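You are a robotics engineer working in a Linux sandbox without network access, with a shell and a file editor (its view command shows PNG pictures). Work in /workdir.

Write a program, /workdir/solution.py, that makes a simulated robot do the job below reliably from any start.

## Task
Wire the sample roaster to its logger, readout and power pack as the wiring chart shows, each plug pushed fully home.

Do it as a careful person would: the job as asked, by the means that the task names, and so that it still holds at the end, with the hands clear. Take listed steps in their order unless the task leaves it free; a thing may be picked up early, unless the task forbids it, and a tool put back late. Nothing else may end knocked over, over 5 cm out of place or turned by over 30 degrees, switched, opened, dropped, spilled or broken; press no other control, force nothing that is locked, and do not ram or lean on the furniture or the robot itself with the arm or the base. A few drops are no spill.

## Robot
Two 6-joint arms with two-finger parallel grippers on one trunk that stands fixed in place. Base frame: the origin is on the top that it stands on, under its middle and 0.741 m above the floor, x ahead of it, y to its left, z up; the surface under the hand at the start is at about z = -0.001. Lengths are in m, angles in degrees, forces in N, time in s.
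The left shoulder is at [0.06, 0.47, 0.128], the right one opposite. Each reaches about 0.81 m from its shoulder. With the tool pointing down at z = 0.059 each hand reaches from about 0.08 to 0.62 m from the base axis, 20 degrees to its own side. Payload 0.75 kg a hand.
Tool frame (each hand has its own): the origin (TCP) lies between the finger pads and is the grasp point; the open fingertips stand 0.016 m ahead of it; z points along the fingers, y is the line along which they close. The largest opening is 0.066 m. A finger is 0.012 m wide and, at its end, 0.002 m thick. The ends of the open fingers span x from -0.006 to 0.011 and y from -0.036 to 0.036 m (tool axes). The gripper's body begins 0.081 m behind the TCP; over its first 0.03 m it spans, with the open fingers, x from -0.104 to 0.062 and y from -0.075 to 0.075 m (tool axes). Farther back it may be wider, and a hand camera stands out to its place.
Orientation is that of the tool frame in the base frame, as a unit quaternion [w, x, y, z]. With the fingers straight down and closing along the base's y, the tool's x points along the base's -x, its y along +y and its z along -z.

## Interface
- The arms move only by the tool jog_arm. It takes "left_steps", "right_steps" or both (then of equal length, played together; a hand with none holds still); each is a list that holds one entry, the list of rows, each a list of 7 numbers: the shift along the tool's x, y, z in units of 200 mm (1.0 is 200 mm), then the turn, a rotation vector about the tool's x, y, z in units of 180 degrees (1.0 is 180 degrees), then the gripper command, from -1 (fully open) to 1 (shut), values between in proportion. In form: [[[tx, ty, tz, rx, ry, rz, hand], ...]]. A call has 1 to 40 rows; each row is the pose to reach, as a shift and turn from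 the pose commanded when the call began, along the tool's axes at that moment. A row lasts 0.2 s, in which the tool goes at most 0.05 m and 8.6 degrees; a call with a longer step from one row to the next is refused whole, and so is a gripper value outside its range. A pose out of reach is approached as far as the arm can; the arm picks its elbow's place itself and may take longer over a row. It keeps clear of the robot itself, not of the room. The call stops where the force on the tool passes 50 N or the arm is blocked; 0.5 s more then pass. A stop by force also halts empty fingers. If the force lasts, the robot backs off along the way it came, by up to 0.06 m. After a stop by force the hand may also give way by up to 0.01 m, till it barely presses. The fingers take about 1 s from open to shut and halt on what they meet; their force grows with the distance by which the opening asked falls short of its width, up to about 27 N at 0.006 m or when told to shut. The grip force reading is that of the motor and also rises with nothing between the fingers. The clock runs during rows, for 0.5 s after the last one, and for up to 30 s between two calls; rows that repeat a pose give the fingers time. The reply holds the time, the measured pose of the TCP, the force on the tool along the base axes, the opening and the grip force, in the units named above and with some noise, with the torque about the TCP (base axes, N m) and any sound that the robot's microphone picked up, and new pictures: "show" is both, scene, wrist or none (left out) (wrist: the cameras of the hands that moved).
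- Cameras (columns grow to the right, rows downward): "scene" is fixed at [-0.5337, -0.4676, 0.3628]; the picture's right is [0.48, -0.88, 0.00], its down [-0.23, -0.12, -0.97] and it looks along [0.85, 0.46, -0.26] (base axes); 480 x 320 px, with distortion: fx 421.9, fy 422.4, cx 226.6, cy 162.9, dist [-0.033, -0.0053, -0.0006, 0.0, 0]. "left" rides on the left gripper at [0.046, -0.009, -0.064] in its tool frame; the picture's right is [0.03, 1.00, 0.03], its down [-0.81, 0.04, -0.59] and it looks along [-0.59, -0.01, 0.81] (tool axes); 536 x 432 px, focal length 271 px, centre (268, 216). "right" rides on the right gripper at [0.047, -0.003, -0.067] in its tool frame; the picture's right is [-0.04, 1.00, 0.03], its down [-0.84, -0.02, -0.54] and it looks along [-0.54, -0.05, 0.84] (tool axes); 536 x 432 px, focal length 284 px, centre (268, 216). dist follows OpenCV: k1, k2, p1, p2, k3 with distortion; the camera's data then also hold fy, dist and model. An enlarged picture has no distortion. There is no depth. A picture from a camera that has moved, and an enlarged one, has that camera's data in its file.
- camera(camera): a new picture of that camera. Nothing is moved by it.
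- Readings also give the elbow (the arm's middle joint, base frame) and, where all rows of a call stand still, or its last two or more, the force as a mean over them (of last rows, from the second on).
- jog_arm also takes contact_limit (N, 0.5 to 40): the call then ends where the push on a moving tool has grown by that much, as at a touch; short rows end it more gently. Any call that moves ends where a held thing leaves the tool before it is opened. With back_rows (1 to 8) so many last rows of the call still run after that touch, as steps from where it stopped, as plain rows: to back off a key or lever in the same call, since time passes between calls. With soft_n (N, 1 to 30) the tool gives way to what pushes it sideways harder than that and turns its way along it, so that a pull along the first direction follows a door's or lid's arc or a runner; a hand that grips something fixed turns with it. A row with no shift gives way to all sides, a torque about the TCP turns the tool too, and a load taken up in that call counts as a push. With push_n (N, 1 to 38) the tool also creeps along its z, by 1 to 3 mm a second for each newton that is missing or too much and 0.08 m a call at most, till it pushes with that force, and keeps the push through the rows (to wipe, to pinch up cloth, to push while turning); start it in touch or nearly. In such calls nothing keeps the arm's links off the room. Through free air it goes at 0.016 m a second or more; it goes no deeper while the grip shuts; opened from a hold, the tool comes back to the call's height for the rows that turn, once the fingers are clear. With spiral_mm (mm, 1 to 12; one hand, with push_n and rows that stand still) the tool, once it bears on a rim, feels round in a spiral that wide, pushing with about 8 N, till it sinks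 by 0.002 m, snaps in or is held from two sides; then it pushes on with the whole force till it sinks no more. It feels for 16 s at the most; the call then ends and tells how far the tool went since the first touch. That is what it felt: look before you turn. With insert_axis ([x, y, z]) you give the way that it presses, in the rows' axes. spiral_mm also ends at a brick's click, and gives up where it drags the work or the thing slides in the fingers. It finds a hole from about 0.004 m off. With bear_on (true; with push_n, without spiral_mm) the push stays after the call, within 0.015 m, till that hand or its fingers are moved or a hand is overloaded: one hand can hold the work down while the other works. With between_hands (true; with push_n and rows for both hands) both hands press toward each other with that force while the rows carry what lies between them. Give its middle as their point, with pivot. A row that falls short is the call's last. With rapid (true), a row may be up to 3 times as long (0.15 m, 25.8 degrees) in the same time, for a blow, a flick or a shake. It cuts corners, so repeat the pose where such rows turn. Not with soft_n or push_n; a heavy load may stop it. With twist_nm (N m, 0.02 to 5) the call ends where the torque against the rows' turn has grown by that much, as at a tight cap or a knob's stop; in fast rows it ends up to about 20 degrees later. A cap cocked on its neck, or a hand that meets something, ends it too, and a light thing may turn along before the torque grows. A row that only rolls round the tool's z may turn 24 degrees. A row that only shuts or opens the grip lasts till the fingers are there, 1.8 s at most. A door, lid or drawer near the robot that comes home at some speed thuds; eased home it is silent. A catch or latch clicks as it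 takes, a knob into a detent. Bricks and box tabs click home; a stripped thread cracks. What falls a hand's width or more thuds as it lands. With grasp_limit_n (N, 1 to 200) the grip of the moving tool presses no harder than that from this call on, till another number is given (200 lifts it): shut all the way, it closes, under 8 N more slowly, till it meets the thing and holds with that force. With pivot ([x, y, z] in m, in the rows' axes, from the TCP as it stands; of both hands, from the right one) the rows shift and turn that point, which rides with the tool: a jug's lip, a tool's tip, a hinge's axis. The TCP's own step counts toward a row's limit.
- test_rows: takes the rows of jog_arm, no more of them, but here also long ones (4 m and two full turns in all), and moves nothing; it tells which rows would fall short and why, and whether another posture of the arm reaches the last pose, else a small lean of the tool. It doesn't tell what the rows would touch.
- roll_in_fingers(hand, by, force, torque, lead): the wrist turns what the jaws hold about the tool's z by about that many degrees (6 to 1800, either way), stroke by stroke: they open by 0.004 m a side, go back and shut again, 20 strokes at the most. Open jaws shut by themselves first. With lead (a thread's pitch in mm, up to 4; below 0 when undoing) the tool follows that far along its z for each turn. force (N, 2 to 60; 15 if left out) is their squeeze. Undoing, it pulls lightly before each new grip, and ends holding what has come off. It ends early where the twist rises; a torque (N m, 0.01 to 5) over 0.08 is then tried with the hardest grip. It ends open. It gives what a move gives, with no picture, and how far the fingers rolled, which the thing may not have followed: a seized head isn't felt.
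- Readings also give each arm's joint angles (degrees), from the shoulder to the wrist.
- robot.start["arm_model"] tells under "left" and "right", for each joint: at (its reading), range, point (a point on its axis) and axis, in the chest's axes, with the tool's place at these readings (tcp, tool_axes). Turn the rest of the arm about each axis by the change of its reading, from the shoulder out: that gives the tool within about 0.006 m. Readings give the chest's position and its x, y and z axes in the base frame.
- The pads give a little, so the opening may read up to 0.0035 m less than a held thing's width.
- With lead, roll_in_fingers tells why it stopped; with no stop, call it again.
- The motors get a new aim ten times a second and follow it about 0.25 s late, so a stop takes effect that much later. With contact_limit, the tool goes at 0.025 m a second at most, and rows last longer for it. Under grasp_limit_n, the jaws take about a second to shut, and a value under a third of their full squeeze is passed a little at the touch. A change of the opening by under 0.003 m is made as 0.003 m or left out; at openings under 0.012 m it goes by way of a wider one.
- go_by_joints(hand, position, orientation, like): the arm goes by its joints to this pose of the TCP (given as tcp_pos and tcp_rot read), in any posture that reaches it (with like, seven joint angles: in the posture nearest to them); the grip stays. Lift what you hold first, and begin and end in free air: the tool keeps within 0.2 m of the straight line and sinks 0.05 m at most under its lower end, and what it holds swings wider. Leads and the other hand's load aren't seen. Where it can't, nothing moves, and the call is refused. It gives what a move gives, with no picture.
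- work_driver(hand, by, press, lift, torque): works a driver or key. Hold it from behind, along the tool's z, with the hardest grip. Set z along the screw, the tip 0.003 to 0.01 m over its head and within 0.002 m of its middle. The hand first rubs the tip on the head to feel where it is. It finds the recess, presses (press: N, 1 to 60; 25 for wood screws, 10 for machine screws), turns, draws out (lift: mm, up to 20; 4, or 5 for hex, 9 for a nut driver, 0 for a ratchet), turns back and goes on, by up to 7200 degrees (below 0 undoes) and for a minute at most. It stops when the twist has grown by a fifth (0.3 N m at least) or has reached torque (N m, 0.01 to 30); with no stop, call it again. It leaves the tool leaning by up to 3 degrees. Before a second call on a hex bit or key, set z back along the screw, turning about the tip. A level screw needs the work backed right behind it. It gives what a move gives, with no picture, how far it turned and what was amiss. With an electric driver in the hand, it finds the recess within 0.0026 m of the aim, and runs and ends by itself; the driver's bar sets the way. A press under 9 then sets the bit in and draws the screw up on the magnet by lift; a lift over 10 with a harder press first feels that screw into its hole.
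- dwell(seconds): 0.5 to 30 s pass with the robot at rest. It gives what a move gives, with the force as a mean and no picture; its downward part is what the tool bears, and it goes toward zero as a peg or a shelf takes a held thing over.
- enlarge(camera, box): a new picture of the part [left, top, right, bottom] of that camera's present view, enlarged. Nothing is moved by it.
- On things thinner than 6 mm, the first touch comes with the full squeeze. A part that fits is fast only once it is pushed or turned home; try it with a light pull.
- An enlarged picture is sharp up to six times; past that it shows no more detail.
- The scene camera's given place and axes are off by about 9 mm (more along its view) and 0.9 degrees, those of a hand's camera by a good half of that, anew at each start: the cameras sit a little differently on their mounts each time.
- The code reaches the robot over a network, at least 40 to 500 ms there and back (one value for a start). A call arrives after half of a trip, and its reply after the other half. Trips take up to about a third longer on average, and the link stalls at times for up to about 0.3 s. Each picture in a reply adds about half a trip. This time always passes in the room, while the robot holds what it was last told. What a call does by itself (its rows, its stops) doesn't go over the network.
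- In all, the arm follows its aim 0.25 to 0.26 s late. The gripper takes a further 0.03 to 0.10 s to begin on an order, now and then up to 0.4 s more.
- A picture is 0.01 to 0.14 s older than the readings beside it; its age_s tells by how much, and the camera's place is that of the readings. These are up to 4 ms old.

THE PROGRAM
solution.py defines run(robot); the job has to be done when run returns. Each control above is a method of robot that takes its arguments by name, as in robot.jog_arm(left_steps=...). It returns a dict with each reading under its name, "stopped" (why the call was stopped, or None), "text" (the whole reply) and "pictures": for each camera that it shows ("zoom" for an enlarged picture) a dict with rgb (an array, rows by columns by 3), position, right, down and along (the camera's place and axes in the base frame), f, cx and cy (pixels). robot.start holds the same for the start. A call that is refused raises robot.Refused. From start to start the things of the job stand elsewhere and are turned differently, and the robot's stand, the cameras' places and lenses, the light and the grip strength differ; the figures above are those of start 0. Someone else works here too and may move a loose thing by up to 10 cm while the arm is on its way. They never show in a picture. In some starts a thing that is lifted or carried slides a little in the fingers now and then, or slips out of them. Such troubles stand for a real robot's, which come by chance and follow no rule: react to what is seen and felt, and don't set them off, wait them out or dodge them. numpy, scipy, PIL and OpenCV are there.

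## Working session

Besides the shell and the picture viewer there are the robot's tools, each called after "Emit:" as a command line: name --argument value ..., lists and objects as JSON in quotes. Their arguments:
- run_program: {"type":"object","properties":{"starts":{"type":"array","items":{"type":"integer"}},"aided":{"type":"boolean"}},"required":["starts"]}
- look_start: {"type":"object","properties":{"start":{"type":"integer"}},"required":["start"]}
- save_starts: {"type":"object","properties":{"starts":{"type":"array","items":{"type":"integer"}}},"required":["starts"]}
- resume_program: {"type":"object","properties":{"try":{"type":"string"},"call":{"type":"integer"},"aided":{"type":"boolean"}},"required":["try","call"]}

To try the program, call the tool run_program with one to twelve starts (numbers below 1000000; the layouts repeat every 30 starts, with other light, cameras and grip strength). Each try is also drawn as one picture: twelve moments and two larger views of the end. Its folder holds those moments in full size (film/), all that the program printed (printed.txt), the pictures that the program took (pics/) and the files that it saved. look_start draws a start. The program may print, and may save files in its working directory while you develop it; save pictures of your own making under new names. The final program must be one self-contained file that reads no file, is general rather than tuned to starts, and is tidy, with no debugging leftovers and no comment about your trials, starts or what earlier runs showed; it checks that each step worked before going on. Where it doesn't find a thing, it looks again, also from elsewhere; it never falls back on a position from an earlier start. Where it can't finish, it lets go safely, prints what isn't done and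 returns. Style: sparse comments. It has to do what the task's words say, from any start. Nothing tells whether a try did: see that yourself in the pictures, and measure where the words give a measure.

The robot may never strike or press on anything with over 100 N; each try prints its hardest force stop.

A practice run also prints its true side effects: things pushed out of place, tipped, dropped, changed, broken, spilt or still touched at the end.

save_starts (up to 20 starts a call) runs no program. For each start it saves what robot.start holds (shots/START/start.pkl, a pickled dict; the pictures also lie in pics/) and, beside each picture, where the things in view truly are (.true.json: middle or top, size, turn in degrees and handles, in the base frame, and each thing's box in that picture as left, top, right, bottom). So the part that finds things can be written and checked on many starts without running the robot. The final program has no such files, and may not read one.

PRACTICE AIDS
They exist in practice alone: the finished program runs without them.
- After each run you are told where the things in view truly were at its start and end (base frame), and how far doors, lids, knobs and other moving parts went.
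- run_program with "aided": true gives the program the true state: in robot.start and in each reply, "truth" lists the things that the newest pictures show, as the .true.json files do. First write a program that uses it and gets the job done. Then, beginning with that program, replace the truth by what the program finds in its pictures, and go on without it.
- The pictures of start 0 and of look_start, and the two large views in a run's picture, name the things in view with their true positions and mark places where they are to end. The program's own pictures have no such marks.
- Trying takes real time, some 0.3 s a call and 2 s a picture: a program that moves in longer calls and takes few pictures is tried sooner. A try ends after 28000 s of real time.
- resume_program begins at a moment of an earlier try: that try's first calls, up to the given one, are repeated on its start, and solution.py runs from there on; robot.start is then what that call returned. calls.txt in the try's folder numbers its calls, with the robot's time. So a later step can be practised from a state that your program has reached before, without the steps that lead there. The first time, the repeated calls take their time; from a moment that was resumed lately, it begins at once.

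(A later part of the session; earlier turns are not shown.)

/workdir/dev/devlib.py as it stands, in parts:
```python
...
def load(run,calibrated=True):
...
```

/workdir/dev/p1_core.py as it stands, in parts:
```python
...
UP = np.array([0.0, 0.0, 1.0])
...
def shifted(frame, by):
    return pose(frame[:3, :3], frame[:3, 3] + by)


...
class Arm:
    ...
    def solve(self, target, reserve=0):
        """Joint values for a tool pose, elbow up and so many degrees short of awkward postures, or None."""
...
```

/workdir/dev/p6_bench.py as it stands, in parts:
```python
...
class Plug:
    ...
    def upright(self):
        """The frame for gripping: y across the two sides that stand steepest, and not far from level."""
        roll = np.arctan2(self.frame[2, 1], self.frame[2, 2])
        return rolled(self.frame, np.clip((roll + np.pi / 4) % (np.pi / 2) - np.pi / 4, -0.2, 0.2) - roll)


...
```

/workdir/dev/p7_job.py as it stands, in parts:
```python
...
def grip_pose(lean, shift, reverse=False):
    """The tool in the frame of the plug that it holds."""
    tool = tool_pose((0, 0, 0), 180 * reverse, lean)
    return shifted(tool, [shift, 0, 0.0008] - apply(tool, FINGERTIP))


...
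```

```bash
cd /workdir && sed -n 261,560p dev/p7_job.py
```

```text
                pull = length * turn(UP * np.radians(aside)) @ unit((hold - plug.place) * [1, 1, 0])
                chord = (hold + pull - plug.place) * [1, 1, 0]
                moved = norm(chord) - tail
                if moved < 0.025 or not self.within_cord(hold + pull, hold, plug.colour, 0.32 - tail):
                    continue
                spot = level_pose(plug.place + moved * unit(chord), heading(-chord))
                track = patch(0, length, -0.008, 0.008, 0.002)
                crossed = track[self.bench.marks_at(apply(level_pose(hold, heading(pull)), track), plug.colour)[1], 0]
                ploughed = length - crossed[5] if len(crossed) > 5 else 0
                short = max(beyond + 0.07 - moved, 0) if beyond else 0
                options.append((self.spot_cost(spot, plug.place, socket) + tail + 0.3 * length + abs(aside) / 2000
                                + 1.5 * ploughed + 5 * short, number, pull, spot))
            holds[number] = []
            for lean, reverse in itertools.product((5, 18, -10, 30, -22), (False, True)):
                tool = frame @ grip_pose(lean, 0, reverse)
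                tool = shifted(tool, (work.level - apply(tool, FINGER[0])[:, 2].min()) * UP)
                if self.hindrance(tool, ROUND_CORD, plug.colour, 2 * CORD_RADIUS) < 0.003:
                    holds[number] += [(arm, tool) for arm in work.arms if all(
                        work.admits(arm, shifted(tool, up * UP), ROUND_CORD, 0.004) for up in (0, 0.04))]
            holds[number].sort(key=lambda entry: norm(entry[0].points[0] - hold))
        grips = [(arm, grip_pose(lean, 0, reverse)) for arm in work.arms for lean in (0, 25) for reverse in (0, 1)]
        for cost, number, pull, spot in sorted(options, key=lambda option: option[0]):
            for arm, tool in holds[number] if cost < np.inf else []:
                end = shifted(tool, pull + 0.012 * UP)
                way = shifted(end, -pull / 2), end, shifted(end, 0.04 * UP)
                if (all(work.admits(arm, each, STRADDLE, 0.008) for each in way)
                        and abs(arm.solve(end)[5] - arm.solve(tool)[5]) < np.pi
                        and any(self.within_grasp(spot, *grip) for grip in grips)):
                    log('tow', round(cost, 2), number, arm.name, pull.round(3), 'beyond', beyond)
                    return arm, tool, end, spot
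        return None

    def raking(self, plug):
        """An arm and where the heels of its fingertips get behind a plug that lies by the instruments; or None."""
        work, heel = self.work, FINGER[0][1]
        if work.local(plug.place)[0] < -0.05:
            return None
        top = apply(plug.frame, CORNERS * BODY * self.work.scale)[:, 2].max()
        arms = sorted(work.arms, key=lambda arm: norm(arm.points[0] - plug.place))
        for beyond, aside, arm, lean in itertools.product((0.018, 0.015, 0.012), (0, -20, 20), arms, (24, 30, 18)):
            tool = tool_pose((0, 0, 0), work.yaw + aside * arm.side, lean)
            place = np.r_[(plug.place + beyond * work.ahead)[:2], top - 0.007]
            tool = shifted(tool, place - apply(tool, heel))
            end = shifted(tool, -(0.04 + beyond) * work.ahead)
            if all(work.admits(arm, each, 0.012, 0.002) for each in (tool, shifted(tool, 0.03 * UP), end)):
                log('rake', round(beyond, 3), aside, arm.name, lean)
                return arm, tool, end
        return None

    def pinching(self, plug):
        """An arm, where it takes a plug by the ends of its body and where it draws it off the fronts; or None."""
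        work, heel = self.work, FINGER[0][1]
        distance = -work.local(plug.place)[0]
        if distance > 0.055:
            return None
        across = wrapped(2 * (heading(plug.frame[:3, 0]) + 90 - work.yaw)) / 2
        arms = sorted(work.arms, key=lambda arm: norm(arm.points[0] - plug.place))
        for askew, arm, lean in itertools.product((0, -10, 10, -18, 18), arms, (32, 40, 25, 46, 18)):
            tool = tool_pose((0, 0, 0), work.yaw + across + askew, lean)
            tool = shifted(tool, plug.place - 0.008 * unit(tool[:3, 2] * [1, 1, 0]) - 0.001 * UP - apply(tool, heel))
            end = shifted(tool, 0.002 * UP - (0.075 - distance) * work.ahead)
            if all(work.admits(arm, each, END_TO_END, 0.002, 2) for each in (tool, shifted(tool, 0.03 * UP), end)):
                log('pinch', round(across), askew, arm.name, lean)
                return arm, tool, end
        return None


class Mouth:
    """Where a socket's mouth is felt to be, relative to where it was seen along this ray."""

    FUNNEL = 0.002

    def __init__(self, ray):
        draws = np.random.default_rng(0).normal(size=(3000, 4))
        self.places = 0.0014 * draws[:, 3:] * ray + 0.0006 * draws[:, :3]
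        self.weights = np.ones(len(draws))

    def best(self):
        near = norm(self.places[:300, None, 1:] - self.places[:, 1:]) < 0.001
        return np.average(self.places, axis=0, weights=self.weights * near[(near @ self.weights).argmax()])

    def missed(self, tip):
        depth, off = (tip - self.places)[:, 0], norm((tip - self.places)[:, 1:])
        self.weights *= 0.03 + np.exp(-((depth - np.maximum(self.FUNNEL - off, 0)) / 0.0008) ** 2)
        self.weights *= np.interp(off, [0.0008, 0.0016], [0.2, 1])


# ---------------------------------------------------------------- the job

class Wiring:
    def __init__(self, work, bench):
        self.work, self.bench, self.plan = work, bench, Planner(work, bench)
        self.held = None

    def descend(self, arm, tool, opening):
        self.work.travel(arm, shifted(tool, 0.03 * UP), opening)
        arm.run_up(shifted(tool, 0.014 * UP), -0.016 * UP, 1)
        arm.run_up(tool, -0.026 * UP)
        log('  down', (tool[:3, :3].T @ (arm.tool() - tool)[:3, 3] * 1000).round(1))

    def take(self, plug, arm, grip):
        work, views = self.work, []
        for height in (0.04, 0.014):
            hover = shifted(plug.upright() @ grip, height * UP)
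            if views:
                arm.opening = STRADDLE
                arm.run_up(hover, -0.024 * UP, 1)
            else:
                work.travel(arm, hover, 0.032)
            views.append(arm.look(plug.place, 0.07))
            frame, share = fit_plug(views, plug.frame, work.scale, (0.003, 0.003, 0.002, 0.1, 0.1, 0.06),
                                    either_way(x=0.003) + either_way(roll=np.pi / 2)[:1] + either_way(roll=0.7))
            log('  hover', ((frame - plug.frame)[:3, 3] * 1000).round(1), frame[2, :3].round(2), round(share, 2), 'z', round((frame[2, 3] - work.level) * 1000, 1))
            keep('hover', views[-1:], plug=frame, scale=work.scale, first=plug.frame)
            tool = Plug(plug.colour, frame).upright() @ grip
            if share < 0.5 or not work.admits(arm, tool, STRADDLE, 0.0001, 0):
                raise Trouble(f'the {plug.colour} plug does not lie as it seemed to')
            plug.frame = frame
        arm.run_up(tool, -0.028 * UP)
        miss = apply(arm.tool(), FINGERTIP) - apply(tool, FINGERTIP)
        log('  miss', (miss @ plug.upright()[:3, :3] * 1000).round(1))
        if norm(miss) > 0.004:
            raise Trouble(f'the fingers do not get down beside the {plug.colour} plug')
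        arm.set_fingers(0)
        held = inverse(arm.tool()) @ plug.frame
        held[1, 3] = 0
        width, roll = arm.width / work.scale, (roll_in_hand(held) + np.pi / 2) % np.pi - np.pi / 2
        log('  shut', round(width * 1000, 1), 'roll', round(roll, 2))
        if not 2 * BODY[2] - 0.0035 < width < 2 * BODY[1] + (0.0035 if 0.15 < abs(roll) < 1.3 else 0.0007):
            raise Trouble(f'the fingers do not hold the {plug.colour} plug alone')
        # The width tells whether the plug is held by its narrow sides, by its broad ones or by two edges.
        if width > 2 * BODY[1] + 0.0003:
            self.held = rolled(held, np.sign(roll) * np.clip(abs(roll), 0.2, 1) - roll)
        else:
            self.held = rolled(held, np.pi / 2 * (width < 2 * BODY[2] + 0.0005) - roll)
        self.bench.plugs.remove(plug)
        nose = patch(0, 0.035, -0.009, 0.009)
        if self.bench.clutter(plug.upright(), nose, plug.colour) > 0.02 or work.local(apply(frame, nose))[:, 0].max() > 0:
            drawn = shifted(tool, 0.003 * UP - 0.035 * unit(frame[:3, 0] * [1, 1, 0]))
            if work.admits(arm, drawn, arm.width, 0.002, 0):
                arm.go(drawn, step=0.01)

    def see_held(self, arm, least=0.7):
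        """Measures how the plug sits in the fingers."""
        if arm.width < 0.008:
            raise Trouble('the plug has slipped out')
        view = arm.look(apply(arm.tool() @ self.held, [0.005, 0, 0]), 0.058)
        spread = 0.003, 0.0025, 0.0025, 0.06 + 0.12 * abs(np.sin(2 * roll_in_hand(self.held))), 0.15, 0.15
        variants = either_way(pitch=0.35, x=0.006, z=0.004, yaw=0.35) + either_way(x=0.012, roll=0.55)
        expected = view.tool @ self.held
        frame, share = fit_plug([view], expected, self.work.scale, spread, variants, 0.004,
                                lambda fitted: min(0.4 * norm((fitted - expected)[:3, 0]), 0.08))
        held = inverse(view.tool) @ frame
        log('  held', (held[:3, 3] * 1000).round(1), np.degrees(turn_vector(self.held[:3, :3].T @ held[:3, :3])).round(1), round(share, 2))
        keep('held', [view], plug=frame, scale=self.work.scale, first=view.tool @ self.held)
        if share < least:
            raise Trouble('the plug does not sit well in the fingers')
        self.held = held

    def carry(self, arm, goal, back):
        """Turns the plug early on its way, so that the slack of its lead goes away from the instruments."""
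        work, start, ways = self.work, arm.tool(), []
        for height, away in ((0.075, back), (0.085, 0.15), (0.1, -1)):
            first, last = work.raised(arm, start, height, away), work.raised(arm, goal, height, away)
            turned = work.raised(arm, pose(goal[:3, :3], (0.7 * first + 0.3 * last)[:3, 3]), height, away)
            lifted, above = work.raised(arm, start, 0.045, -1), work.raised(arm, goal, height, -1)
            ways += [[lifted, first, *middle, last, above, goal] for middle in ([turned], [])]
        work.take_way(arm, ways, arm.width, 0.025)

    def let_go(self, arm):
        self.held = None
        arm.set_fingers(np.clip(arm.opening or arm.width + 0.008, STRADDLE, WIDE), 2)
        tool = arm.tool()
        ways = [[self.work.raised(arm, shifted(tool, 0.04 * way), 0, -1)] for way in (unit(UP - tool[:3, 2]), UP)]
        self.work.take_way(arm, ways, arm.opening, 0.015)

    def lay_down(self, arm, socket, near=None):
        near = (arm.tool() @ self.held)[:3, 3] if near is None else near
        tool, spot = self.plan.resting_pose(arm, self.held, socket, near)
        log('lay down', spot[:3, 3], round(heading(spot[:3, 0])))
        self.carry(arm, tool, 0.07)
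        socket.plug, socket.winding = Plug(socket.colour, spot), self.plan.winding(spot, socket)
        self.bench.plugs.append(socket.plug)
        socket.lays += 1
        self.let_go(arm)

    def choose_tow(self, plug, socket, beyond=0.0):
        cord = self.bench.trace(plug, 0.1)
        arm = cord and self.bench.get_above(cord[-1][:3, 3], self.work.busy)
        if arm:
            keep('cord', [self.bench.mark(arm.look(), CORD_RADIUS).view])
        return self.plan.towing(plug, socket, beyond)

    def tow(self, plug, socket, arm, tool, end, spot):
        """Draws a plug by its cord out from under other leads."""
        work = self.work
        socket.tows += 1
        work.travel(arm, shifted(tool, 0.03 * UP), 0.032)
        top = self.bench.mark(arm.look(), CORD_RADIUS)
        x, y, _ = (apply(inverse(tool), top.places[top.leads[plug.colour]]) - FINGERTIP).T
        aside = y[(np.abs(x) < 0.008) & (np.abs(y) < 0.014)]
        keep('tow', [top.view])
        if len(aside) < 15:
            raise Trouble(f'the {plug.colour} cord does not run where it seemed to')
        tool = shifted(tool, np.median(aside) * tool[:3, 1])
        log('  aside', len(aside), round(np.median(aside) * 1000, 1), self.plan.hindrance(tool, ROUND_CORD, plug.colour, 2 * CORD_RADIUS))
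        if (self.plan.hindrance(tool, ROUND_CORD, plug.colour, 2 * CORD_RADIUS) > 0.05
                or not work.admits(arm, tool, ROUND_CORD, 0.001, 1)):
            raise Trouble(f'there is no room for the fingers beside the {plug.colour} cord')
        self.descend(arm, tool, ROUND_CORD)
        arm.set_fingers(0)
        log('  cord', round(arm.width * 1000, 1))
        if not 0.0005 < arm.width < 0.009:
            raise Trouble(f'the fingers do not hold the {plug.colour} cord alone')
        arm.go(shifted(tool, 0.008 * UP), end, step=0.012, contact_limit=30)
        plug.frame = spot
        self.let_go(arm)

    def rake(self, plug, socket, arm, tool, end):
        self.descend(arm, tool, 0.012)
        arm.go(end, step=0.008)
        plug.frame = shifted(plug.frame, -0.025 * self.work.ahead)
        arm.go(self.work.raised(arm, end, 0.06, -1), step=0.015)

    def pinch(self, plug, socket, arm, tool, end):
        self.descend(arm, tool, END_TO_END)
        keep('pinch', [arm.look(apply(tool, FINGERTIP), 0.07)])
        arm.set_fingers(0)
        log('  ends', round(arm.width * 1000, 1))
        if arm.width < 0.008:
            raise Trouble(f'the fingers do not hold the {plug.colour} plug')
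        arm.go(end, step=0.008)
        plug.frame = shifted(plug.frame, (end - tool)[:3, 3] * [1, 1, 0])
        self.let_go(arm)

    def tip_in(self, arm, socket):
        return apply(inverse(socket.frame) @ arm.tool() @ self.held, self.plan.tip(socket))

    def press(self, arm, socket, force, point, by):
        """One push toward the socket. False once the arm's force limit is reached."""
        report = arm.press(socket.frame[:3, 0], force, point, by)
        if 'snap' in report or 'pop' in report:
            socket.snapped = report.rfind('snap') > report.rfind('pop')
        return 'passed its limit' not in report

    def push(self, arm, socket, mouth):
        """Presses the held plug in as long as its pin finds the way. True if it is in."""
        pin, force = PIN_LENGTH[socket.kind] * self.work.scale, 10
        point = apply(self.held, self.plan.tip(socket))
        while force < 42 and not socket.snapped:
            depth, *off = self.tip_in(arm, socket) - mouth
            entered = depth > Mouth.FUNNEL + 0.0015
            if norm(off) > 0.0025 + 0.0015 * entered or not entered and (force > 18 or force > 10 and depth < 0.0012):
                return False
            more = self.press(arm, socket, force, point, np.clip(pin - depth, 0.001, 0.004) if entered else 0.002)
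            log('    press', force, (self.tip_in(arm, socket) * 1000).round(1), '*' * socket.snapped)
            progress = self.tip_in(arm, socket)[0] - mouth[0] - depth
            force += 7.5 * (progress < 0.0025 or socket.snapped)
            if not more or depth + progress > pin + 0.0025:
                break
        if socket.snapped:
            # The catch sounds a little short of home.
            self.press(arm, socket, np.clip(force, 23, 38), point, 0.002)
            log('    home', force, (self.tip_in(arm, socket) * 1000).round(1), '*' * socket.snapped)
            return True
        self.see_held(arm, 0.5)
        return self.tip_in(arm, socket)[0] > Mouth.FUNNEL + 0.002

    def insert(self, arm, socket):
        # The camera sits off the hand's middle; from this place it sees the mouth between the fingers.
        ready, run = np.array([-0.022, 0.8 * arm.mount[1, 3], -0.005]), 0.016 * socket.frame[:3, 0]
        self.carry(arm, self.plan.aim(socket, self.held, ready), 0.1)
        socket.snapped, socket.gap, socket.winding = False, 0.0, 0.0
        for _ in range(3):
            self.see_held(arm)
            view = arm.look(socket.place, 0.04)
            sight = socket.sight(view)
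            keep('mouth', [view])
            log('  sight', None if sight is None else (apply(inverse(socket.frame), sight) * 1000).round(2), round(socket.match, 2))
            if sight is not None:
                socket.frame[:3, 3] = sight
            if not self.plan.can_seat(arm, self.held, socket, 0, 0):
                raise Trouble('the plug has slid too far in the fingers')
            mouth = Mouth(-unit(apply(inverse(socket.frame), view.place)))
            arm.run_up(self.plan.aim(socket, self.held, [-0.007, 0, 0]), run, 1)
            for _ in range(3):
                best = mouth.best()
                for depth, trust in ((-0.004, 0.6), (0.0016, 0)):
                    arm.run_up(self.plan.aim(socket, self.held, best + [depth, 0, 0]), run, trust)
                    log('    advance' if depth > 0 else '    before', (self.tip_in(arm, socket) * 1000).round(1), 'for', *(best * 1000).round(1))
                if arm.width < 0.008:
                    raise Trouble('the plug has slipped out')
                if self.push(arm, socket, best):
                    socket.filled = True
                    return
                mouth.missed(self.tip_in(arm, socket))
            arm.go(shifted(arm.tool(), -run), self.plan.aim(socket, self.held, ready), step=0.006)
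        raise Trouble(f'the {socket.colour} plug does not go in')

    def fit_seated(self, view, mouth):
```

```bash
cd /workdir && sed -n 561,790p dev/p7_job.py
```

```text
        """The frame of the plug in the socket with that frame, its gap to the front and the share that fits."""
        scale, spread = self.work.scale, (0.003, 0.001, 0.001, 0.15, 0.08, 0.08)
        nose = np.array([BODY[0] * scale, 0, 0])
        variants = [np.r_[x, -nose[0] * yaw, 0, turn_vector(turn(yaw * UP) @ turn([roll, 0, 0]))] for yaw, roll, x
                    in itertools.product((0, 0.2, -0.2), (0, np.pi / 2, 0.8, -0.8), (0, -0.003, -0.007))][1:]

        def front(frame):
            return view.onto(view.project(apply(frame, nose)), mouth[:3, 3], UP)

        def gap(frame):
            return -apply(inverse(mouth), front(frame))[0]

        frame, share = fit_plug([view], mouth @ pose(place=-nose), scale, spread, variants, 0.003)
        if gap(frame) < -0.001:
            # The outline may have caught the edge of the socket's plate.
            home = level_pose(mouth[:3, 3], heading(frame[:3, 0])) @ pose(place=-nose)
            close = fit_plug([view], home, scale, spread, either_way(x=0.0015)[1:], 0.001)
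            frame, share = close if close[1] > share - 0.05 else (frame, share)
        return shifted(frame, front(frame) - apply(frame, nose)), gap(frame), share

    def see_seat(self, socket):
        """The frame of the socket's plug and how far it stands off the front: None if hidden, infinite if out."""
        work, arm = self.work, self.plan.arm_for(socket)
        home = shifted(socket.frame, -BODY[0] * work.scale * work.ahead)
        for dip, aside in ((55, 0), (48, -18), (58, 18)):
            if work.face(socket.place - 0.01 * work.ahead, arm, (dip, 45, 68, 80), (0.14, 0.17), aside) is None:
                continue
            view = work.busy.look(apply(socket.frame, [-0.012, 0, 0.004]), 0.075)
            if socket.sight(view) is not None:
                keep('empty', [view])
                return home, np.inf
            place = socket.sight_by_label(view)
            log('  label', None if place is None else (apply(inverse(socket.frame), place) * 1000).round(2), round(socket.match, 2))
            if place is None: keep('nolabel', [view])
            if place is not None:
                frame, gap, share = self.fit_seated(view, pose(socket.frame[:3, :3], place))
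                log('  gap', socket.colour, work.sockets.index(socket), round(gap * 1000, 2), round(share, 2), work.busy.name, 'tilt', np.degrees(frame[2, 0]).round(1), round(heading(frame[:3, 0]) - work.yaw, 1))
                keep('seated', [view], plug=frame, scale=work.scale, socket=work.sockets.index(socket), frame=socket.frame.copy())
                if share > 0.65 and gap > -0.002:
                    return frame, gap
        return home, None

    def grasp_seated(self, socket, frame, shift, sink=0.0):
        """Shuts the fingers on a plug in its socket, so far ahead of its middle. Returns the arm."""
        arm = self.plan.arm_for(socket)
        frame = level_pose(apply(frame, [shift, 0, 0]) - sink * UP, heading(frame[:3, 0]))
        for lean in (30, 25, 35, 20, 15, 10):
            tool = frame @ grip_pose(lean, 0)
            if all(self.work.admits(arm, shifted(tool, up * UP), STRADDLE, 0.001, 2) for up in (0.012, 0.05)):
                self.descend(arm, tool, STRADDLE)
                arm.set_fingers(0)
                log('  regrip', shift, round(arm.width * 1000, 1))
                return arm
        raise Trouble(f'no hand can get at the {socket.colour} plug in its socket')

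    def push_again(self, socket, frame, from_behind):
        """Pushes a plug that stands proud, held by its body or with the fingers shut behind the body."""
        shift, sink = (-BODY[0] * self.work.scale - 0.0075, 0.0035) if from_behind else (-0.005, 0.002)
        arm = self.grasp_seated(socket, frame, shift, sink)
        holds = arm.width > (0.002 if from_behind else 0.008)
        for force in (14, 23, 31, 38) if holds else ():
            snapped = socket.snapped
            more = self.press(arm, socket, force, FINGER[0][0], 0.002)
            log('    shove', force, (apply(inverse(frame) @ arm.tool(), FINGERTIP) * 1000).round(1), socket.snapped)
            if not more or snapped and force > 30:
                break
        self.let_go(arm)
        return holds

    def unplug(self, socket, frame, near=None):
        log('unplug')
        arm = self.grasp_seated(socket, frame, -0.003)
        self.held = inverse(arm.tool()) @ frame
        arm.go(shifted(arm.tool(), -0.035 * self.work.ahead), step=0.005)
        self.see_held(arm, 0.5)
        socket.filled = socket.home = False
        self.lay_down(arm, socket, near)

    def start_over(self, mate):
        """Takes a lead's seated plug out and far to the side, which draws its other plug out of where it is stuck."""
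        log('start over')
        frame, gap = self.see_seat(mate)
        ends = self.plan.sockets(mate.colour, True, False)
        mate.filled, mate.lays = gap != np.inf, 0
        if mate.filled:
            self.expect_change()
            self.unplug(mate, frame, self.plan.outermost(ends).place - 0.25 * self.work.ahead)
        self.plan.begin(mate.colour)
        for socket in ends:
            socket.setbacks = 0

    def expect_change(self):
        self.bench.recent = []
        for socket in self.work.sockets:
            socket.home = False

    def make_sure(self, socket):
        """Checks that the socket's plug is home. One that stands proud is pushed there, or else taken out again."""
        pushes = 0
        for look in range(4):
            frame, gap = self.see_seat(socket)
            socket.filled = gap != np.inf
            if gap is None:
                socket.home = socket.snapped and pushes > 0
            else:
                socket.snapped = socket.snapped and gap < 0.003
                allowed = max(0.0009 + 0.0005 * min(pushes, 2), socket.gap + 0.0004)
                socket.home = (socket.snapped or pushes > 0) and gap < allowed
                socket.gap = gap if socket.home and pushes else socket.gap
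            if socket.home or not socket.filled:
                return
            if look < 3:
                pushes += self.push_again(socket, frame, socket.snapped == (look == 1))
        self.unplug(socket, frame)

    def fetch(self, plug, socket, arm, grip):
        plan = self.plan
        self.take(plug, arm, grip)
        if (grip[0, 0] < 0 and plan.can_seat(arm, self.held, socket, 0.0005, 1)
                and plan.can_carry(arm, arm.q, self.held, socket)):
            self.insert(arm, socket)
            self.let_go(arm)
            self.make_sure(socket)
        else:
            self.lay_down(arm, socket)

    def serve(self, plug, socket):
        """One go at getting this plug into this socket, or at least to a better place."""
        plan = self.plan
        mates = plan.sockets(plug.colour, True)
        if mates and socket.setbacks > 6 and socket.setbacks % 2:
            return self.start_over(mates[0])
        plug = self.bench.inspect(plug, plan.arm_for(socket), (0, -25, 25)[socket.setbacks % 3])
        if plan.socket_for(plug) is not socket:
            raise Trouble(f'the {plug.colour} plug belongs in the other socket')
        socket.plug, socket.winding = plug, plan.winding(plug.frame, socket)
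        snare, across = plan.snare(plug) if mates else (0.0, '')
        if snare: log('  snare', snare, across)
        if across != socket.waits_for and len(plan.sockets(across, False)) > 1:
            socket.waits_for = across
            raise Trouble(f'the {across} lead lies in the way')
        visits = plan.visit(plug)
        socket.setbacks += visits > 2
        means = [(lambda: plan.gripping(plug, socket, 0.006), self.fetch),
                 (lambda: plan.raking(plug), self.rake),
                 (lambda: plan.pinching(plug), self.pinch),
                 (lambda: self.choose_tow(plug, socket), self.tow),
                 (lambda: plan.gripping(plug, socket, 0.03 * visits), self.fetch)]
        first = max(visits % 6 - 1, 0)
        means = means[first:] + means[:first]
        if snare and socket.tows < 4:
            means.insert(0, (lambda: self.choose_tow(plug, socket, snare), self.tow))
        for choose, act in means:
            choice = choose()
            if choice:
                self.expect_change()
                return act(plug, socket, *choice)
        raise Trouble(f'no hand can get at the {plug.colour} plug')

    def recover(self, socket):
        """Lays down what the hand still holds, and lifts the hand clear."""
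        work, arm = self.work, self.work.busy
        if self.held is not None:
            socket.plug = Plug(socket.colour, arm.tool() @ self.held)
            self.bench.lost_at[socket.colour] = socket.plug.place
            if arm.width > 0.001:
                with contextlib.suppress(Trouble):
                    arm.go(work.raised(arm, arm.tool(), 0, 0.07), step=0.008)
                with contextlib.suppress(Trouble):
                    return self.lay_down(arm, socket)
                log('!! no lay down')
                with contextlib.suppress(Trouble):
                    arm.go(shifted(arm.tool(), (0.03 - work.local(arm.tool()[:3, 3])[2]) * UP), step=0.012)
        if arm and (arm.opening == 0 or work.local(arm.tool()[:3, 3])[2] < 0.07):
            with contextlib.suppress(Trouble):
                self.let_go(arm)

    def take_stock(self, moved):
        """Looks for the other plug of the lead that was last moved, and for any plug that is not known."""
        for plug in self.bench.loose(moved):
            if not any(top.shows(plug.place, 0.03) for top in self.bench.recent):
                for socket in self.plan.sockets(moved, True):
                    arrow = (socket.place - plug.place) * [1, 1, 0]
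                    plug.frame = shifted(plug.frame, max(norm(arrow) - LEAD_LENGTH, 0) * unit(arrow))
                self.bench.look_down(plug.place)
        for colour in COLOURS:
            useful = any(self.plan.sockets(plug.colour, False) for plug in self.bench.plugs)
            self.bench.search(colour, 3 if useful else 30)

    def wire(self):
        sockets, moved = self.work.sockets, None
        for count in range(100):
            open_ends = [each for each in sockets if not each.home and (each.filled or count < 85)]
            if not open_ends:
                break
            socket = min(open_ends, key=lambda each: each.setbacks)
            try:
                if all(each.filled for each in open_ends):
                    self.make_sure(socket)
                else:
                    self.take_stock(moved)
                    plug, socket = self.plan.next_pair()
                    moved = plug.colour
                    log('== next', plug.colour, sockets.index(socket))
                    self.serve(plug, socket)
            except (Trouble, ValueError, IndexError, cv2.error) as trouble:
                log('!! trouble', trouble if isinstance(trouble, Trouble) else 'CRASH ' + traceback.format_exc())
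                socket.setbacks += 1
                self.recover(socket)
        log('RESULT', ''.join('+' if s.home else '?' if s.filled else '-' for s in sockets))
        with contextlib.suppress(Trouble):
            self.work.retire()
        for number, socket in enumerate(sockets, 1):
            if not socket.home:
                state = 'is not known to be fully home' if socket.filled else 'is not plugged in'
                print(f'Not done: the {socket.colour} plug for socket {number} from the left {state}.')


def run(robot):
    try:
        work, views = survey([Arm(robot, name) for name in ('left', 'right')])
    except Trouble as trouble:
        print(f'Nothing is wired: {trouble}.')
        return
    Wiring(work, Bench(work, views)).wire()
```

```bash
cd /workdir && python3 -W ignore tmp/ov.py 022 | cut -c1-330; grep -h -n "would meet\|out of reach" runs/022_start*/log.txt | cut -c1-260 | head; cat tmp/story.py tmp/t7.py | head -80
```

```text
150: b8. g2. g3. b6. r0.s r4. w9L w9Ls y1L w9L y1.s y5. w9[!104 hoverfit] w9T[!110 cordalone] w7. w9T w9L w9.. ++++++++++
151: b8. g2. g3. b6. r0.ss r4. y1L y1.ss y5. w9. w7. ++++++++++
152: w9R b8. g2.s r0.s g3[!47 notdown] g3L w9T[!58 cordalone] r4. b6[!68 gone]sss g3.s w9L b6^T w9. w7^T[!105 r-notthere] w7. b6. y1L y1.s y5. ++++++++++
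153: b8.sss g2.s g3^[!37 wait-b] b8. g3^T b6. g3. r0. r4. w9. w7. y1.s y5. ++++++++++
154:sssss g2.ss g3. b8[~38reach][!38 r-notthere] y1.sss r0Lsss r0.sss r4^[!73 wait-b] b8. r4. b6. w9L w9. w7. y5. ++++++++++
155: b8. b6. g2L g2. g3^T g3.. w9. y1.ss w7^[!76 wait-r] y5[!80 notdown]s y5. r0. r4^T r4. w7. ++++++++++
156: g2. g3. b8R b8.ss r0. w9[~53reach][!53 r-notthere] b6. r4T r4. w9[~76reach][!76 r-notthere] w7. w9T w9.. y1.s y5. ++++++++++
157: r0. b8L g2.s g3^[!39 wait-b] r4. b8. b6. g3^Ts g3. w9. w7. y1. y5. ++++++++++
158: g2L g2. g3R g3. b8. b6. r0. r4^T r4. w9...s w7. y1. y5L y5. ++++++++++
159: b8P r0. b8. w9..s g2R b6^[!50 wait-g] r4. g2.s g3. b6. w7. y1. y5. ++++++++++
160: g2. b8. b6^T b6. r0.s g3^[!55 nohand] g3^[!59 nohand] w9..ss r4^T r4. g3^T[!85 noroom] g3^T[!90 noroom] g3^T[!95 noroom] w7. y1L y1.ss y5. g3OVERU(behind)[~127pop]L g2. g3^T g3. ++++++++++
161: r0. r4. b8L b8. b6. g2[!54 the left arm cannot reach a pose] g2[!59 the left arm cannot reach a pose] g3Ts g3L g3. g2. y1. y5. w9. w7.(body) ++++++++++
62:[ 38]    ~ 325.6 ["right hand out of reach, : row 22 (row 22: the arm would meet the robot's body; short by 0.02 m and 0.0 degrees)"]
102:[ 53]    ~ 347.7 ["right hand out of reach, : row 21 (row 21: the arm would meet the robot's body; short by 0.019 m and 0.0 degrees)"]
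157:[ 76]    ~ 490.9 ["right hand out of reach, : row 24 (row 24: the arm would meet the robot's body; short by 0.015 m and 0.0 degrees)"]
import sys,re
# story.py RUNNO start 'green 2'
on=False;o=''
for l in open(f'/workdir/runs/{sys.argv[1]}_start{sys.argv[2]}/log.txt'):
    k=l[1:4].strip(); l=re.sub(r' +',' ',l[5:]).replace('[ ','[').replace(' ]',']').strip()
    if l.startswith('== next'):
        on=re.search(sys.argv[3],l)
        if on: o+=f'\n[{k}] '+l[8]+l[-1]
    elif on and not l.startswith(('hover','label','down','before','search')):
        l=re.sub(r'(\.\d{3})\d',r'\1',l).replace('inspect ','').replace('!! trouble the','!!').replace('False','F').replace('True','T').replace('winding','w')
        o+=' ; '+re.sub(r'^(red|green|blue|white|yellow) ','',l)[:75]
print(o)
exec(open('/workdir/dev/devlib.py').read())
_log=log
def log(*a): pass
def setup(st):
    arms,R=load(f'/workdir/runs/013_start{st}'); D={t:(v,d) for t,v,d in R}
    work=interpret(arms,D['cal'][1]['points'],D['near'][0],D['reading'][0]+D['far'][0])
    for a in arms: a.q=a.solve(parked(a))
    return arms,work,Bench(work,D['above'][0]),D
if len(sys.argv)>1:
  for st in map(int,sys.argv[1:]):
    arms,work,bench,D=setup(st); P=Planner(work,bench)
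    print(st,{c[0]:len(bench.loose(c)) for c in COLOURS},'trace',[len(bench.trace(p,.2)) for p in bench.plugs],'grips',[len(P.seating_grips(s)) for s in work.sockets])
    o=[]
    while bench.plugs:
        try: p,s=P.next_pair()
        except Trouble: break
        t=time.time();c=P.gripping(p,s,.006);t1=time.time();tw=P.towing(p,s)
        ch=P.tried[-1][2] if c else None
        o.append(f"{p.colour[0]}{work.sockets.index(s)}:"+(f"{ch[0].name[0]}{ch[1]}{'' if not ch[3] and P.can_seat(c[0],inverse(c[1]),s) else 'L'}" if c else 'NONE')+('' if tw else '(notow)'))
        bench.plugs.remove(p);s.filled=True
    print('   ',*o,round(t1-t,1),round(time.time()-t1,1),flush=True)
```

```bash
cd /workdir && python3 tmp/story.py 022 154 'blue 8' | cut -c1-700; python3 tmp/story.py 022 156 'white 9' | cut -c1-600;  python3 tmp/story.py 022 161 'green 2' | cut -c1-500; grep -n "hover" runs/022_start161/log.txt | sed -n 11,18p; cat dev/devlib.py
```

```text
[36] b8 ; [0.181 -0.398 0.001] -105 0.91 d [-0.137 0.007] ; grip 0.02 right 25 0 F w -93 hind 0.0 ; ~ 325.6 ["right hand out of reach, : row 22 (row 22: the arm would meet the ; !! right arm did not get where it was sent
[73] b8 ; [0.181 -0.398 0.001] -105 0.93 d [-0.137 0.007] ; grip 0.38 right 35 0.003 F w -93 hind 0.0 ; miss [1.2 -0.8 -0.2] ; shut 14.8 roll -0.0 ; held [6.5 -0.3 15.1] [-0.1 0.2 -0.6] 1.0 ; sight [0. 0.08 0.19] 0.98 ; advance [1.8 0.6 -0.4] for 0.0 -0.0 0.0 ; f [-15. -0. 4.] [14. 2. -11.] [25. 8. -13.] ; press 10 [5. -0.2 -0.3] ; f [-12. 2. 1.] [18. 4. -9.] [31. 10. -15.] ; press 10.0 [9.8 -0.7 -0.2] * ; f [-34. 6. 3.] [35. 1. -19.] [38. 5. -13.] ; home 17.5 [10. -0.6 -0.4] * ; gap blue 8 0.29 1.0 right tilt -2.7 0.4

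[51] w9 ; [0.171 -0.392 0.005] -87 0.99 d [-0.168 0.006] ; grip 1.16 right 40 0 F w -76 hind 0.0 ; ~ 347.7 ["right hand out of reach, : row 21 (row 21: the arm would meet the ; !! right arm did not get where it was sent
[74] w9 ; [0.171 -0.392 0.005] -87 0.99 d [-0.168 0.006] ; grip 1.66 right 40 -0.004 F w -76 hind 0.0 ; ~ 490.9 ["right hand out of reach, : row 24 (row 24: the arm would meet the ; !! right arm did not get where it was sent
[86] w9 ; [0.164 -0.381 0.005] -58 0.9 d [-0.177 0.006] ; tow 0.14 9 right [-0.002 0.06 0.] beyond 0.0 ; aside 72 0.5 0.001802622498274672 ; cord 2.6
[91] w9 ; [0.147 -0.329 0.005] -67 0.99 d [-0.202 0.006] ; grip 0.02 right 25 0 F w -56 hind 0.0 ; miss [-0.9 0.5 -0.2] ; shut 15.1 roll -0.0 ; held [2.4 0. 17.] [0.6 0.1 -1.1] 0.96 ; sight [0. 0.22 -0.11] 0.97 ; advance [0.6 0.1 -0.8] for 0.1 -0.0 -0.0 ; f [-27. 3. 13.] [32. 8. -15.] [38. -3. -14.] ; press 10 [0.5 0. -1.7] ; advance [1.4 -0.5 -0.7] for 0.2 0.0 0.1 ; f [-17. 1. 2.] [28. -3. -4.] [38. -3. -14.] ; press 10 [4.2 0.4 -0.2] ; f [-27. 2. 10.] [37. -0. -12.] [50. -4. -18.] ; press 10.0 [6.2 0.3 -0.5] ; f [-36. 1. 16.] [42. -1. -10.] [50. -5. -15.] ; press 17.5 [7.9 -0.2 -0.4] * ; f [

[50] g2 ; [0.358 0.023 -0.002] 66 0.97 d [-0.078 0.007] ; grip 0.19 left 30 0 F w 80 hind 0.0 ; !! left arm cannot reach a pose
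[56] g2 ; [0.357 0.023 -0.003] 66 0.97 d [-0.078 0.006] ; grip 0.66 left 30 0.003 F w 80 hind 0.0 ; !! left arm cannot reach a pose
[82] g2 ; [0.406 0.131 -0.003] 60 1.0 d [-0.057 0.006] ; grip 0.1 left 35 0 F w 74 hind 0.0 ; miss [0.2 -0.1 -1.3] ; shut 15.3 roll -0.0 ; held [2.5 -0.7 15.1] [-0.1 0.2 0.5] 1.0 ; sight [0. 0.01 -0.67] 0.97 ; advance [0.4 -0.6 -0.6] for 0.0 -0.0 -0.0 ; f [-9. 4. -0.] [17. -18. -2.] [25. -24. -4.] ; press 10 [6.5 0.1 0.2] ; f [-16. 8. 1.] [21. -20. -4.] [33. -33. -4.] ; press 10.0 [10.4 0.1 0.3] ; f [-18. 11. 2.] [17. -14. -6.] [29. -27. -4.] ; press 10.0 [12.6 0. 0.3] * ; f [-5. -3. -4.] [-2. 9
101:[ 53]   hover [ 1.1 -1.6 -0.2] [-0.01  0.    1.  ] 0.97 z 6.3
106:[ 58]   hover [ 1.1 -0.4 -0.5] [-0.02  0.    1.  ] 0.97 z 5.8
118:[ 70]   hover [-0.   0.   0.6] [-0.01 -0.01  1.  ] 0.97 z 7.2
119:[ 71]   hover [ 0.2  0.2 -0.2] [-0.02 -0.02  1.  ] 0.96 z 7.0
127:[ 76]   hover [-0.6  0.1  0.7] [-0.02  0.    1.  ] 0.99 z 6.9
128:[ 77]   hover [ 0.1 -0.3 -0.4] [-0.01 -0.    1.  ] 0.99 z 6.5
147:[ 84]   hover [ 0.9 -0.9 -1. ] [-0.03  0.01  1.  ] 0.94 z 5.0
148:[ 85]   hover [ 0.3  0.6 -0.8] [-0.01  0.    1.  ] 0.95 z 4.2
# offline helpers
import pickle, glob, sys, os, json
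import numpy as np
np.set_printoptions(precision=4,suppress=True,linewidth=200)
for _f in sorted(glob.glob('/workdir/dev/p[0-9]*.py')): exec(compile(open(_f).read(),_f,'exec'))
class FakeRobot:
    def __init__(s,start): s.start=start
def save(name,rgb): cv2.imwrite('/workdir/tmp/'+name,np.clip(rgb,0,255).astype(np.uint8)[...,::-1] if rgb.ndim==3 else np.clip(rgb,0,255).astype(np.uint8))
def tile(ims,cols,name='m.png',scale=1):
    ims=[np.dstack([i]*3) if i.ndim==2 else i for i in ims]
    ims=[np.clip(i,0,255).astype(np.uint8) for i in ims]
    if scale!=1: ims=[cv2.resize(i,None,fx=scale,fy=scale,interpolation=cv2.INTER_AREA) for i in ims]
    h=max(i.shape[0] for i in ims);w=max(i.shape[1] for i in ims)
    W=np.zeros((h*((len(ims)+cols-1)//cols),w*cols,3),np.uint8)
    for k,i in enumerate(ims): W[k//cols*h:k//cols*h+i.shape[0],k%cols*w:k%cols*w+i.shape[1]]=i
    save(name,W)
def flip(im,text=None):
    im=np.ascontiguousarray(im[::-1,::-1])
    if text is not None: cv2.putText(im,str(text),(4,22),0,0.7,(0,255,255),2)
    return im
LOGFILE=None
def load(run,calibrated=True):
    if not os.path.isdir(str(run)): run=sorted(glob.glob(f'/workdir/runs/*_start{run}'))[-1]
    R=[]
    with open(run+'/data.pkl','rb') as f:
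        while True:
            try: R.append(pickle.load(f))
            except EOFError: break
    st=R[0][2]['start']; arms=[Arm(FakeRobot(st),n) for n in('left','right')]
    for t,v,d in R:
        if t=='cal' and calibrated:
            for a,(o,m) in zip(arms,d['cal']): a.offset,a.mount=o,m
    return arms,[(t,[unpack(x,arms) for x in v],d) for t,v,d in R]
def draw_fit(v,frame,scale,edge=None,kind='jack'):
    im=v.rgb.copy();e=outline(v,frame,scale)
    for p in outline_pixels(v,frame,scale,*e[:3]): cv2.circle(im,tuple(((p-.5)*16).astype(int)),16,(0,255,255),-1,cv2.LINE_AA,4)
    if edge is not None:
        for p,w in zip(edge[3],edge[4]):
            if w>.12: cv2.circle(im,tuple(((p-.5)*16).astype(int)),10,(255,0,255),-1,cv2.LINE_AA,4)
    p=v.project(apply(frame,[(BODY[0]+PIN_LENGTH[kind])*scale,0,0]));cv2.drawMarker(im,tuple(p.astype(int)),(0,255,0),0,8)
    return im
def workof(run):
    arms,R=load(run);D={t:(v,d) for t,v,d in R}
    if 'near' not in D:
        st=R[0][2]['start'];C=pickle.load(open('/workdir/tmp/cache/%.4f_%.4f_%.2f.pkl' % (st['left_tcp_pos'][0], st['right_tcp_pos'][1], st['pictures']['left']['f']),'rb'))
        for k in ('near','reading','far'): D[k]=[unpack(x,arms) for x in C[k][0]],None
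    return arms,R,interpret(arms,D['cal'][1]['points'],D['near'][0],D['reading'][0]+D['far'][0])
```

```bash
cd /workdir && grep -rh "out of reach" runs/*/log.txt runs/*/printed.txt 2>/dev/null | sed 's/[0-9.]\+/N/g' | cut -c1-260 | sort | uniq -c | sort -rn | head -12; grep -rh "   ~" runs/02*/log.txt | sed 's/^\[...\]//; s/[0-9.]\+/N/g' | cut -c1-200 | sort | uniq -c | sort -rn | head -20; ls runs/022_start154; head -5 runs/022_start154/calls.txt | cut -c1-200
```

```text
     14 [N]    ~ N ["right hand out of reach, approached as far as the arm can: row N (row N: the arm would meet the robot's body; short by N m and N degrees)", 'stops so far: N']
     12 [ N]    ~ N ['right hand out of reach, approached as far as the arm can: row N (row N: the arm would m']
      8 [ N]    ~ N ["right hand out of reach, : row N (row N: the arm would meet the robot's body; short by N m and N degrees)"]
      4 [ N]    ~ N ['right hand out of reach, approached as far as the arm can: row N (row N: the arm would mee']
      3 [N]    ~ N ["right hand out of reach, : row N (row N: the arm would meet the robot's body; short by N m and N degrees)"]
    123     ~ N ['stopped in row N (right hand): the arm was blocked;  one']
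     71     ~ N ['stopped in row N (left hand): the arm was blocked;  one']
     31     ~ N ['stopped in row N (right hand): the force on the tool passed its limit at N N (the readings are from after the stop);  one']
     11     ~ N ['stopped in row N (right hand): the arm was blocked (hand on something outside);  one']
      6     ~ N ['stopped in row N (left hand): the force on the tool passed its limit at N N (the readings are from after the stop);  one']
      4     ~ N ['stopped in row N (right hand): the held thing left the tool;  one']
      4     ~ N ['stopped in row N (left hand): the arm was blocked (hand on something outside);  one']
      3     ~ N ['heard: pop']
      3     ~ N ["right hand out of reach, : row N (row N: the arm would meet the robot's body; short by N m and N degrees)"]
      1     ~ N ['heard: pop', "stopped in row N (right hand): the force on the tool changed by as much as was asked; the commanded pose now lies on the row's li"]
      1     ~ N ["stopped in row N (right hand): the force on the tool changed by as much as was asked; the commanded pose now lies on the row's lin"]
      1     ~ N ["stopped in row N (right hand): the force on the tool changed by as much as was asked; the commanded pose now lies on the row's li"]
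calls.txt
data.pkl
film
film.png
log.txt
pics
printed.txt
solution.py
1 2.1 s jog_arm
2 4.8 s jog_arm
3 5.3 s camera
4 7.6 s jog_arm
5 8.1 s camera
```

```bash
cd /workdir && cat > tmp/q1.py <<'E'
exec(open('/workdir/dev/devlib.py').read())
arms,R=load('/workdir/runs/022_start161')
t,v,d=R[53]; print(t)
p=Plug('green',d['plug']); a=arms[0]
for up in (0,.007,.014,.021,.028,.038,.04):
    tool=shifted(p.upright()@grip_pose(30,0),up*UP)
    q=a.solve(tool,-6); print(up, None if q is None else np.degrees(q).round(1), a.solve(tool) is not None)
t,v,d=R[52]; print(t)
p=Plug('green',d['plug'])
for up in (0,.04):
    tool=shifted(p.upright()@grip_pose(30,0),up*UP)
    q=a.solve(tool,-3); print(up, None if q is None else np.degrees(q).round(1), a.solve(tool,3) is not None)
print(np.degrees(a.limits).T, np.degrees(a.offset), R[52][2]['plug'][2], R[53][2]['plug'][2])
E
python3 -W ignore tmp/q1.py; python3 tmp/story.py 022 150 'white 9' | cut -c1-330;  python3 tmp/story.py 022 160 'green 3' | cut -c1-300; python3 tmp/story.py 022 152 'white|green 3' | cut -c1-350
```

```text
hover
0 [ 63.6  67.4  21.6 -19.4 107.6 126.4] True
0.007 [ 63.6  67.6  20.  -19.6 108.9 125.8] True
0.014 [ 63.6  68.   17.8 -19.9 110.6 125.1] False
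0.021 [ 63.6  69.4  13.6 -20.3 113.1 123.9] False

[60] w9 ; [0.081 -0.315 0.003] -119 1.0 d [-0.213 0.006] ; grip 1.72 right 25 0 F w -103 hind 0.0 ; miss [-0.1 0.8 1.2] ; shut 15.0 roll -0.0 ; spot reachable -103 -103 0 ; lay down [0.026 -0.263 0.003] -118
[66] w9 ; [0.027 -0.269 0.004] -119 0.92 d [-0.277 0.007] ; grip 1.29 right 20 0 T w -104 hind 0.0 ; miss [1.3 -1. -0.3] ; shut 15.0 roll 0.0 ; spot ready -104 0 0 ; lay down [0.027 -0.259 0.003] -16
[79] w9 ; [0.006 -0.282 0.004] -58 0.91 d [-0.294 0.007] ; grip 1.51 right 10 -0.004 T w -42 hind 0.0 ; miss [0.9 0.9 0.5] ; shut 15.0 roll 0.0 ; spot ready -42 0 0 ; lay down [0.029 -0.252 0.003] -16
[101] w9 ; [0.000 -0.293 0.004] -57 0.88 d [-0.297 0.007] ; grip 1.74 right 0 0 T w -42 hind 0.0 ; !! white plug does not lie as it seemed to
[106] w9 ; [0.000 -0.293 0.003] -57 0.9 d [-0.297 0.007] ; tow 0.1 1 right [-0.022 0.034 0.] beyond 0.0 ; aside 142 -0.6 0.03207023411371234 ; cord 14.6 ; !! fingers do not hold the white cord alone
[120] w9 ; [-0.010 -0.292 0.003] -113 0.92 d [-0.308 0.006] ; tow 0.1 1 right [0.016 0.037 0.] beyond 0.0 ; aside 75 -1.7 0.0 ; cord 5.3
[125] w9 ; [0.005 -0.261 0.004] -105 0.91 d [-0.301 0.007] ; grip 1.22 right 25 0 T w -89 hind 0.0 ; miss [0.8 -0.2 1.4] ; shut 15.0 roll 0.0 ; spot ready -89 0 0 ; lay down [0.028 -0.256 0.003] -16
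[130] w9 ; [0.026 -0.258 0.004] -40 0.94 d [-0.281 0.007] ; grip 0.51 right 10 -0.004 F w -24 hind 0.0 ; miss [-0.9 -0.1 0.3] ; shut 15.0 roll 0.01 ; held [-0.9 -0.4 16.9] [-0.7 3.8 -1.1] 0.83 ; sight [-0. -0.42 -0.55] 0.98 ; advance [0.1 0.2 -1.1] for 0.0 -0.1 -0.0 ; f [-22. 1. 7.] [27. 5. -4.] [35. 4. -12.] ; press 10 [0.6 -0.

[51] g3 ; [0.366 -0.163 0.000] -80 0.87 d [-0.076 0.007] ; snare 0.035 blue ; !! trouble no hand can get at the green plug
[55] g3 ; [0.366 -0.163 0.001] -80 0.91 d [-0.076 0.007] ; snare 0.035 blue ; !! trouble no hand can get at the green plug
[81] g3 ; [0.370 -0.162 0.000] -80 0.87 d [-0.073 0.006] ; snare 0.035 blue ; tow 0.12 8 right [-0.027 0.117 0.] beyond 0.035 ; aside 61 -0.6 0.0665808039376538 ; !!re is no room for the fingers beside the green cord
[86] g3 ; [0.370 -0.162 0.000] -80 0.97 d [-0.073 0.006] ; snare 0.035 blue ; tow 0.12 8 right [-0.028 0.117 0.] beyond 0.035 ; aside 60 -0.7 0.0649627329192547 ; !!re is no room for the fingers beside the green cord
[91] g3 ; [0.370 -0.162 0.000] -80 0.92 d [-0.072 0.006] ; snare 0.035 blue ; tow 0.12 8 right [-0.029 0.116 0.] beyond 0.035 ; aside 61 -1.0 0.0640788297440065 ; !!re is no room for the fingers beside the green cord
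[126] g3 ; start over ; gap green 2 0.32 1.0 left tilt -1.2 0.5 ; unplug ; regrip -0.003 15.1 ; ~ 816.8 ['heard: pop'] ; held [-0.2 -0.4 20.5] [0. -0.8 0.3] 0.97 ; spot ready 1 0 0 ; lay down [0.268 0.172 0.000] -10
[138] g3 ; [0.366 -0.125 0.000] -74 0.93 d [-0.083 0.006] ; snare 0.005 blue ; tow 0.1 2 right [-0.065 0.063 0.] beyond 0.005 ; aside 75 -0.4 0.0 ; cord 2.4
[143] g3 ; [0.306 -0.073 0.001] -54 0.97 d [-0.151 0.007] ; grip 0.02 left 25 0 F w -45 hind 0.0 ; miss [0.6 -0.2 -0.3] ; shut 15.0 roll 0.0 ; held [3.8 -0.4 16.5] [0.7 0.4 -0.1] 0.97 ; sight [0. -0.15 -0.03] 0.96 ; advance [1.1 -0.3 0.] for 0.1 0.0 -0.1 ; f [-6. -0. -1.] [-4. 14. -3.] [35. -38. 0.]

[14] w9 ; [0.372 -0.222 0.004] -106 0.99 d [-0.026 0.007] ; rake 0.015 0 right 30
[43] g3 ; [0.306 -0.153 0.003] -92 0.83 d [-0.096 0.007] ; grip 0.14 left 25 0 F w -89 hind 0.046 ; miss [-0.1 1.3 6.3] ; !! fingers do not get down beside the green plug
[48] g3 ; [0.304 -0.150 0.003] -93 0.84 d [-0.097 0.006] ; grip 1.39 right 20 0.008 F w -90 hind 0.005 ; miss [-1.7 0.6 1.] ; shut 15.2 roll 0.0 ; spot ready -90 0 0 ; lay down [0.231 0.046 0.003] -3
[53] w9 ; [0.313 -0.188 0.003] -91 0.86 d [-0.087 0.007] ; tow 0.09 1 right [0.003 0.06 0.] beyond 0.0 ; aside 93 -3.4 0.0 ; cord 0.0 ; !! fingers do not hold the white cord alone
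[71] g3 ; [0.303 0.042 0.003] -178 0.83 d [-0.106 0.006] ; grip 0.46 left 25 0.003 F w -175 hind 0.146 ; miss [-0.2 -0.5 0.3] ; shut 11.3 roll -1.56 ; held [5.2 0.3 15.] [1. 0.6 7.8] 0.84 ; sight [0. -0.53 0.04] 0.97 ; advance [0.9 -0.2 -0.6] for 0.0 -0.0 -0.0 ; f [-9. 2. -0.] [9. -5. -3.] [22. -20. -4.] ; press 10 [6.6 0.5 -0.2] ; f [-10. 4. 0.] [
[80] w9 ; [0.355 -0.120 0.004] -163 0.95 d [-0.048 0.007] ; grip 1.23 right 25 0 T w -160 hind 0.002 ; miss [0.5 -1.1 0.1] ; shut 15.2 roll -0.0 ; spot ready -160 0 0 ; lay down [0.272 -0.147 0.003] -3
[92] w9 ; [0.237 -0.137 0.005] -80 0.89 d [-0.165 0.008] ; grip 0.03 right 25 0 F w -78 hind 0.002 ; miss [-1.1 0.7 0.6] ; shut 15.2 roll -0.0 ; held [3.8 -2.2 19.6] [-0.2 -0.6 -1.8] 0.96 ; sight [0. -0.83 0.34] 0.98 ; advance [0. 0.2 -0.7] for 0.1 -0.0 -0.0 ; f [-13. 1. 2.] [26. 5. -2.] [32. 6. -8.] ; press 10 [4.7 -0.7 0.6] ; f [-19. -1. 5.] [30.
[101] w7 ; [0.314 0.015 0.003] 120 0.86 d [-0.094 0.007] ; snare 0.025 green ; tow 0.12 6 right [-0.008 -0.12 0.] beyond 0.025 ; aside 78 -0.7 0.00895652173913044 ; cord 1.8 ; ~ 756.6 ["stopped in row 8 (right hand): the force on the tool changed by a ; !! right arm did not get where it was sent
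[106] w7 ; [0.301 -0.015 0.004] 89 0.98 d [-0.106 0.007] ; grip 0.02 right 25 0 F w 91 hind 0.0 ; miss [0.7 -0.3 2.] ; shut 15.2 roll 0.0 ; held [4.4 -2.2 18.7] [-0.6 -3.2 -1.] 0.91 ; sight [0. 0. 0.13] 0.98 ; advance [0.6 -0.2 -0.4] for 0.0 -0.0 -0.0 ; f [-15. -7. 4.] [13. 8. -5.] [24. 18. -3.] ; press 10 [4.8 -0.7 0.1] ; f [-14. -6. 3.] [17. 14. Traceback (most recent call last):
  File "/workdir/tmp/q1.py", line 7, in <module>
    q=a.solve(tool,-6); print(up, None if q is None else np.degrees(q).round(1), a.solve(tool) is not None)
  File "/workdir/dev/p1_core.py", line 178, in solve
    q = self.polish(q, target) - self.offset
        ~~~~~~~~~~~^^^^^^^^^^^
  File "/workdir/dev/p1_core.py", line 150, in polish
    error = np.r_[target[:3, 3] - tool[:3, 3], turn_vector(target[:3, :3] @ tool[:3, :3].T)]
                                               ~~~~~~~~~~~^^^^^^^^^^^^^^^^^^^^^^^^^^^^^^^^^
  File "/workdir/dev/p1_core.py", line 47, in turn_vector
    return Rotation.from_matrix(matrix).as_rotvec()
           ~~~~~~~~~~~~~~~~~~~~^^^^^^^^
  File "scipy/spatial/transform/_rotation.pyx", line 1159, in scipy.spatial.transform._rotation.Rotation.from_matrix
    u, s, vh = gufunc(a, signature=signature)
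               ~~~~~~^^^^^^^^^^^^^^^^^^^^^^^^
    raise LinAlgError("SVD did not converge")
numpy.linalg.LinAlgError: SVD did not converge
```

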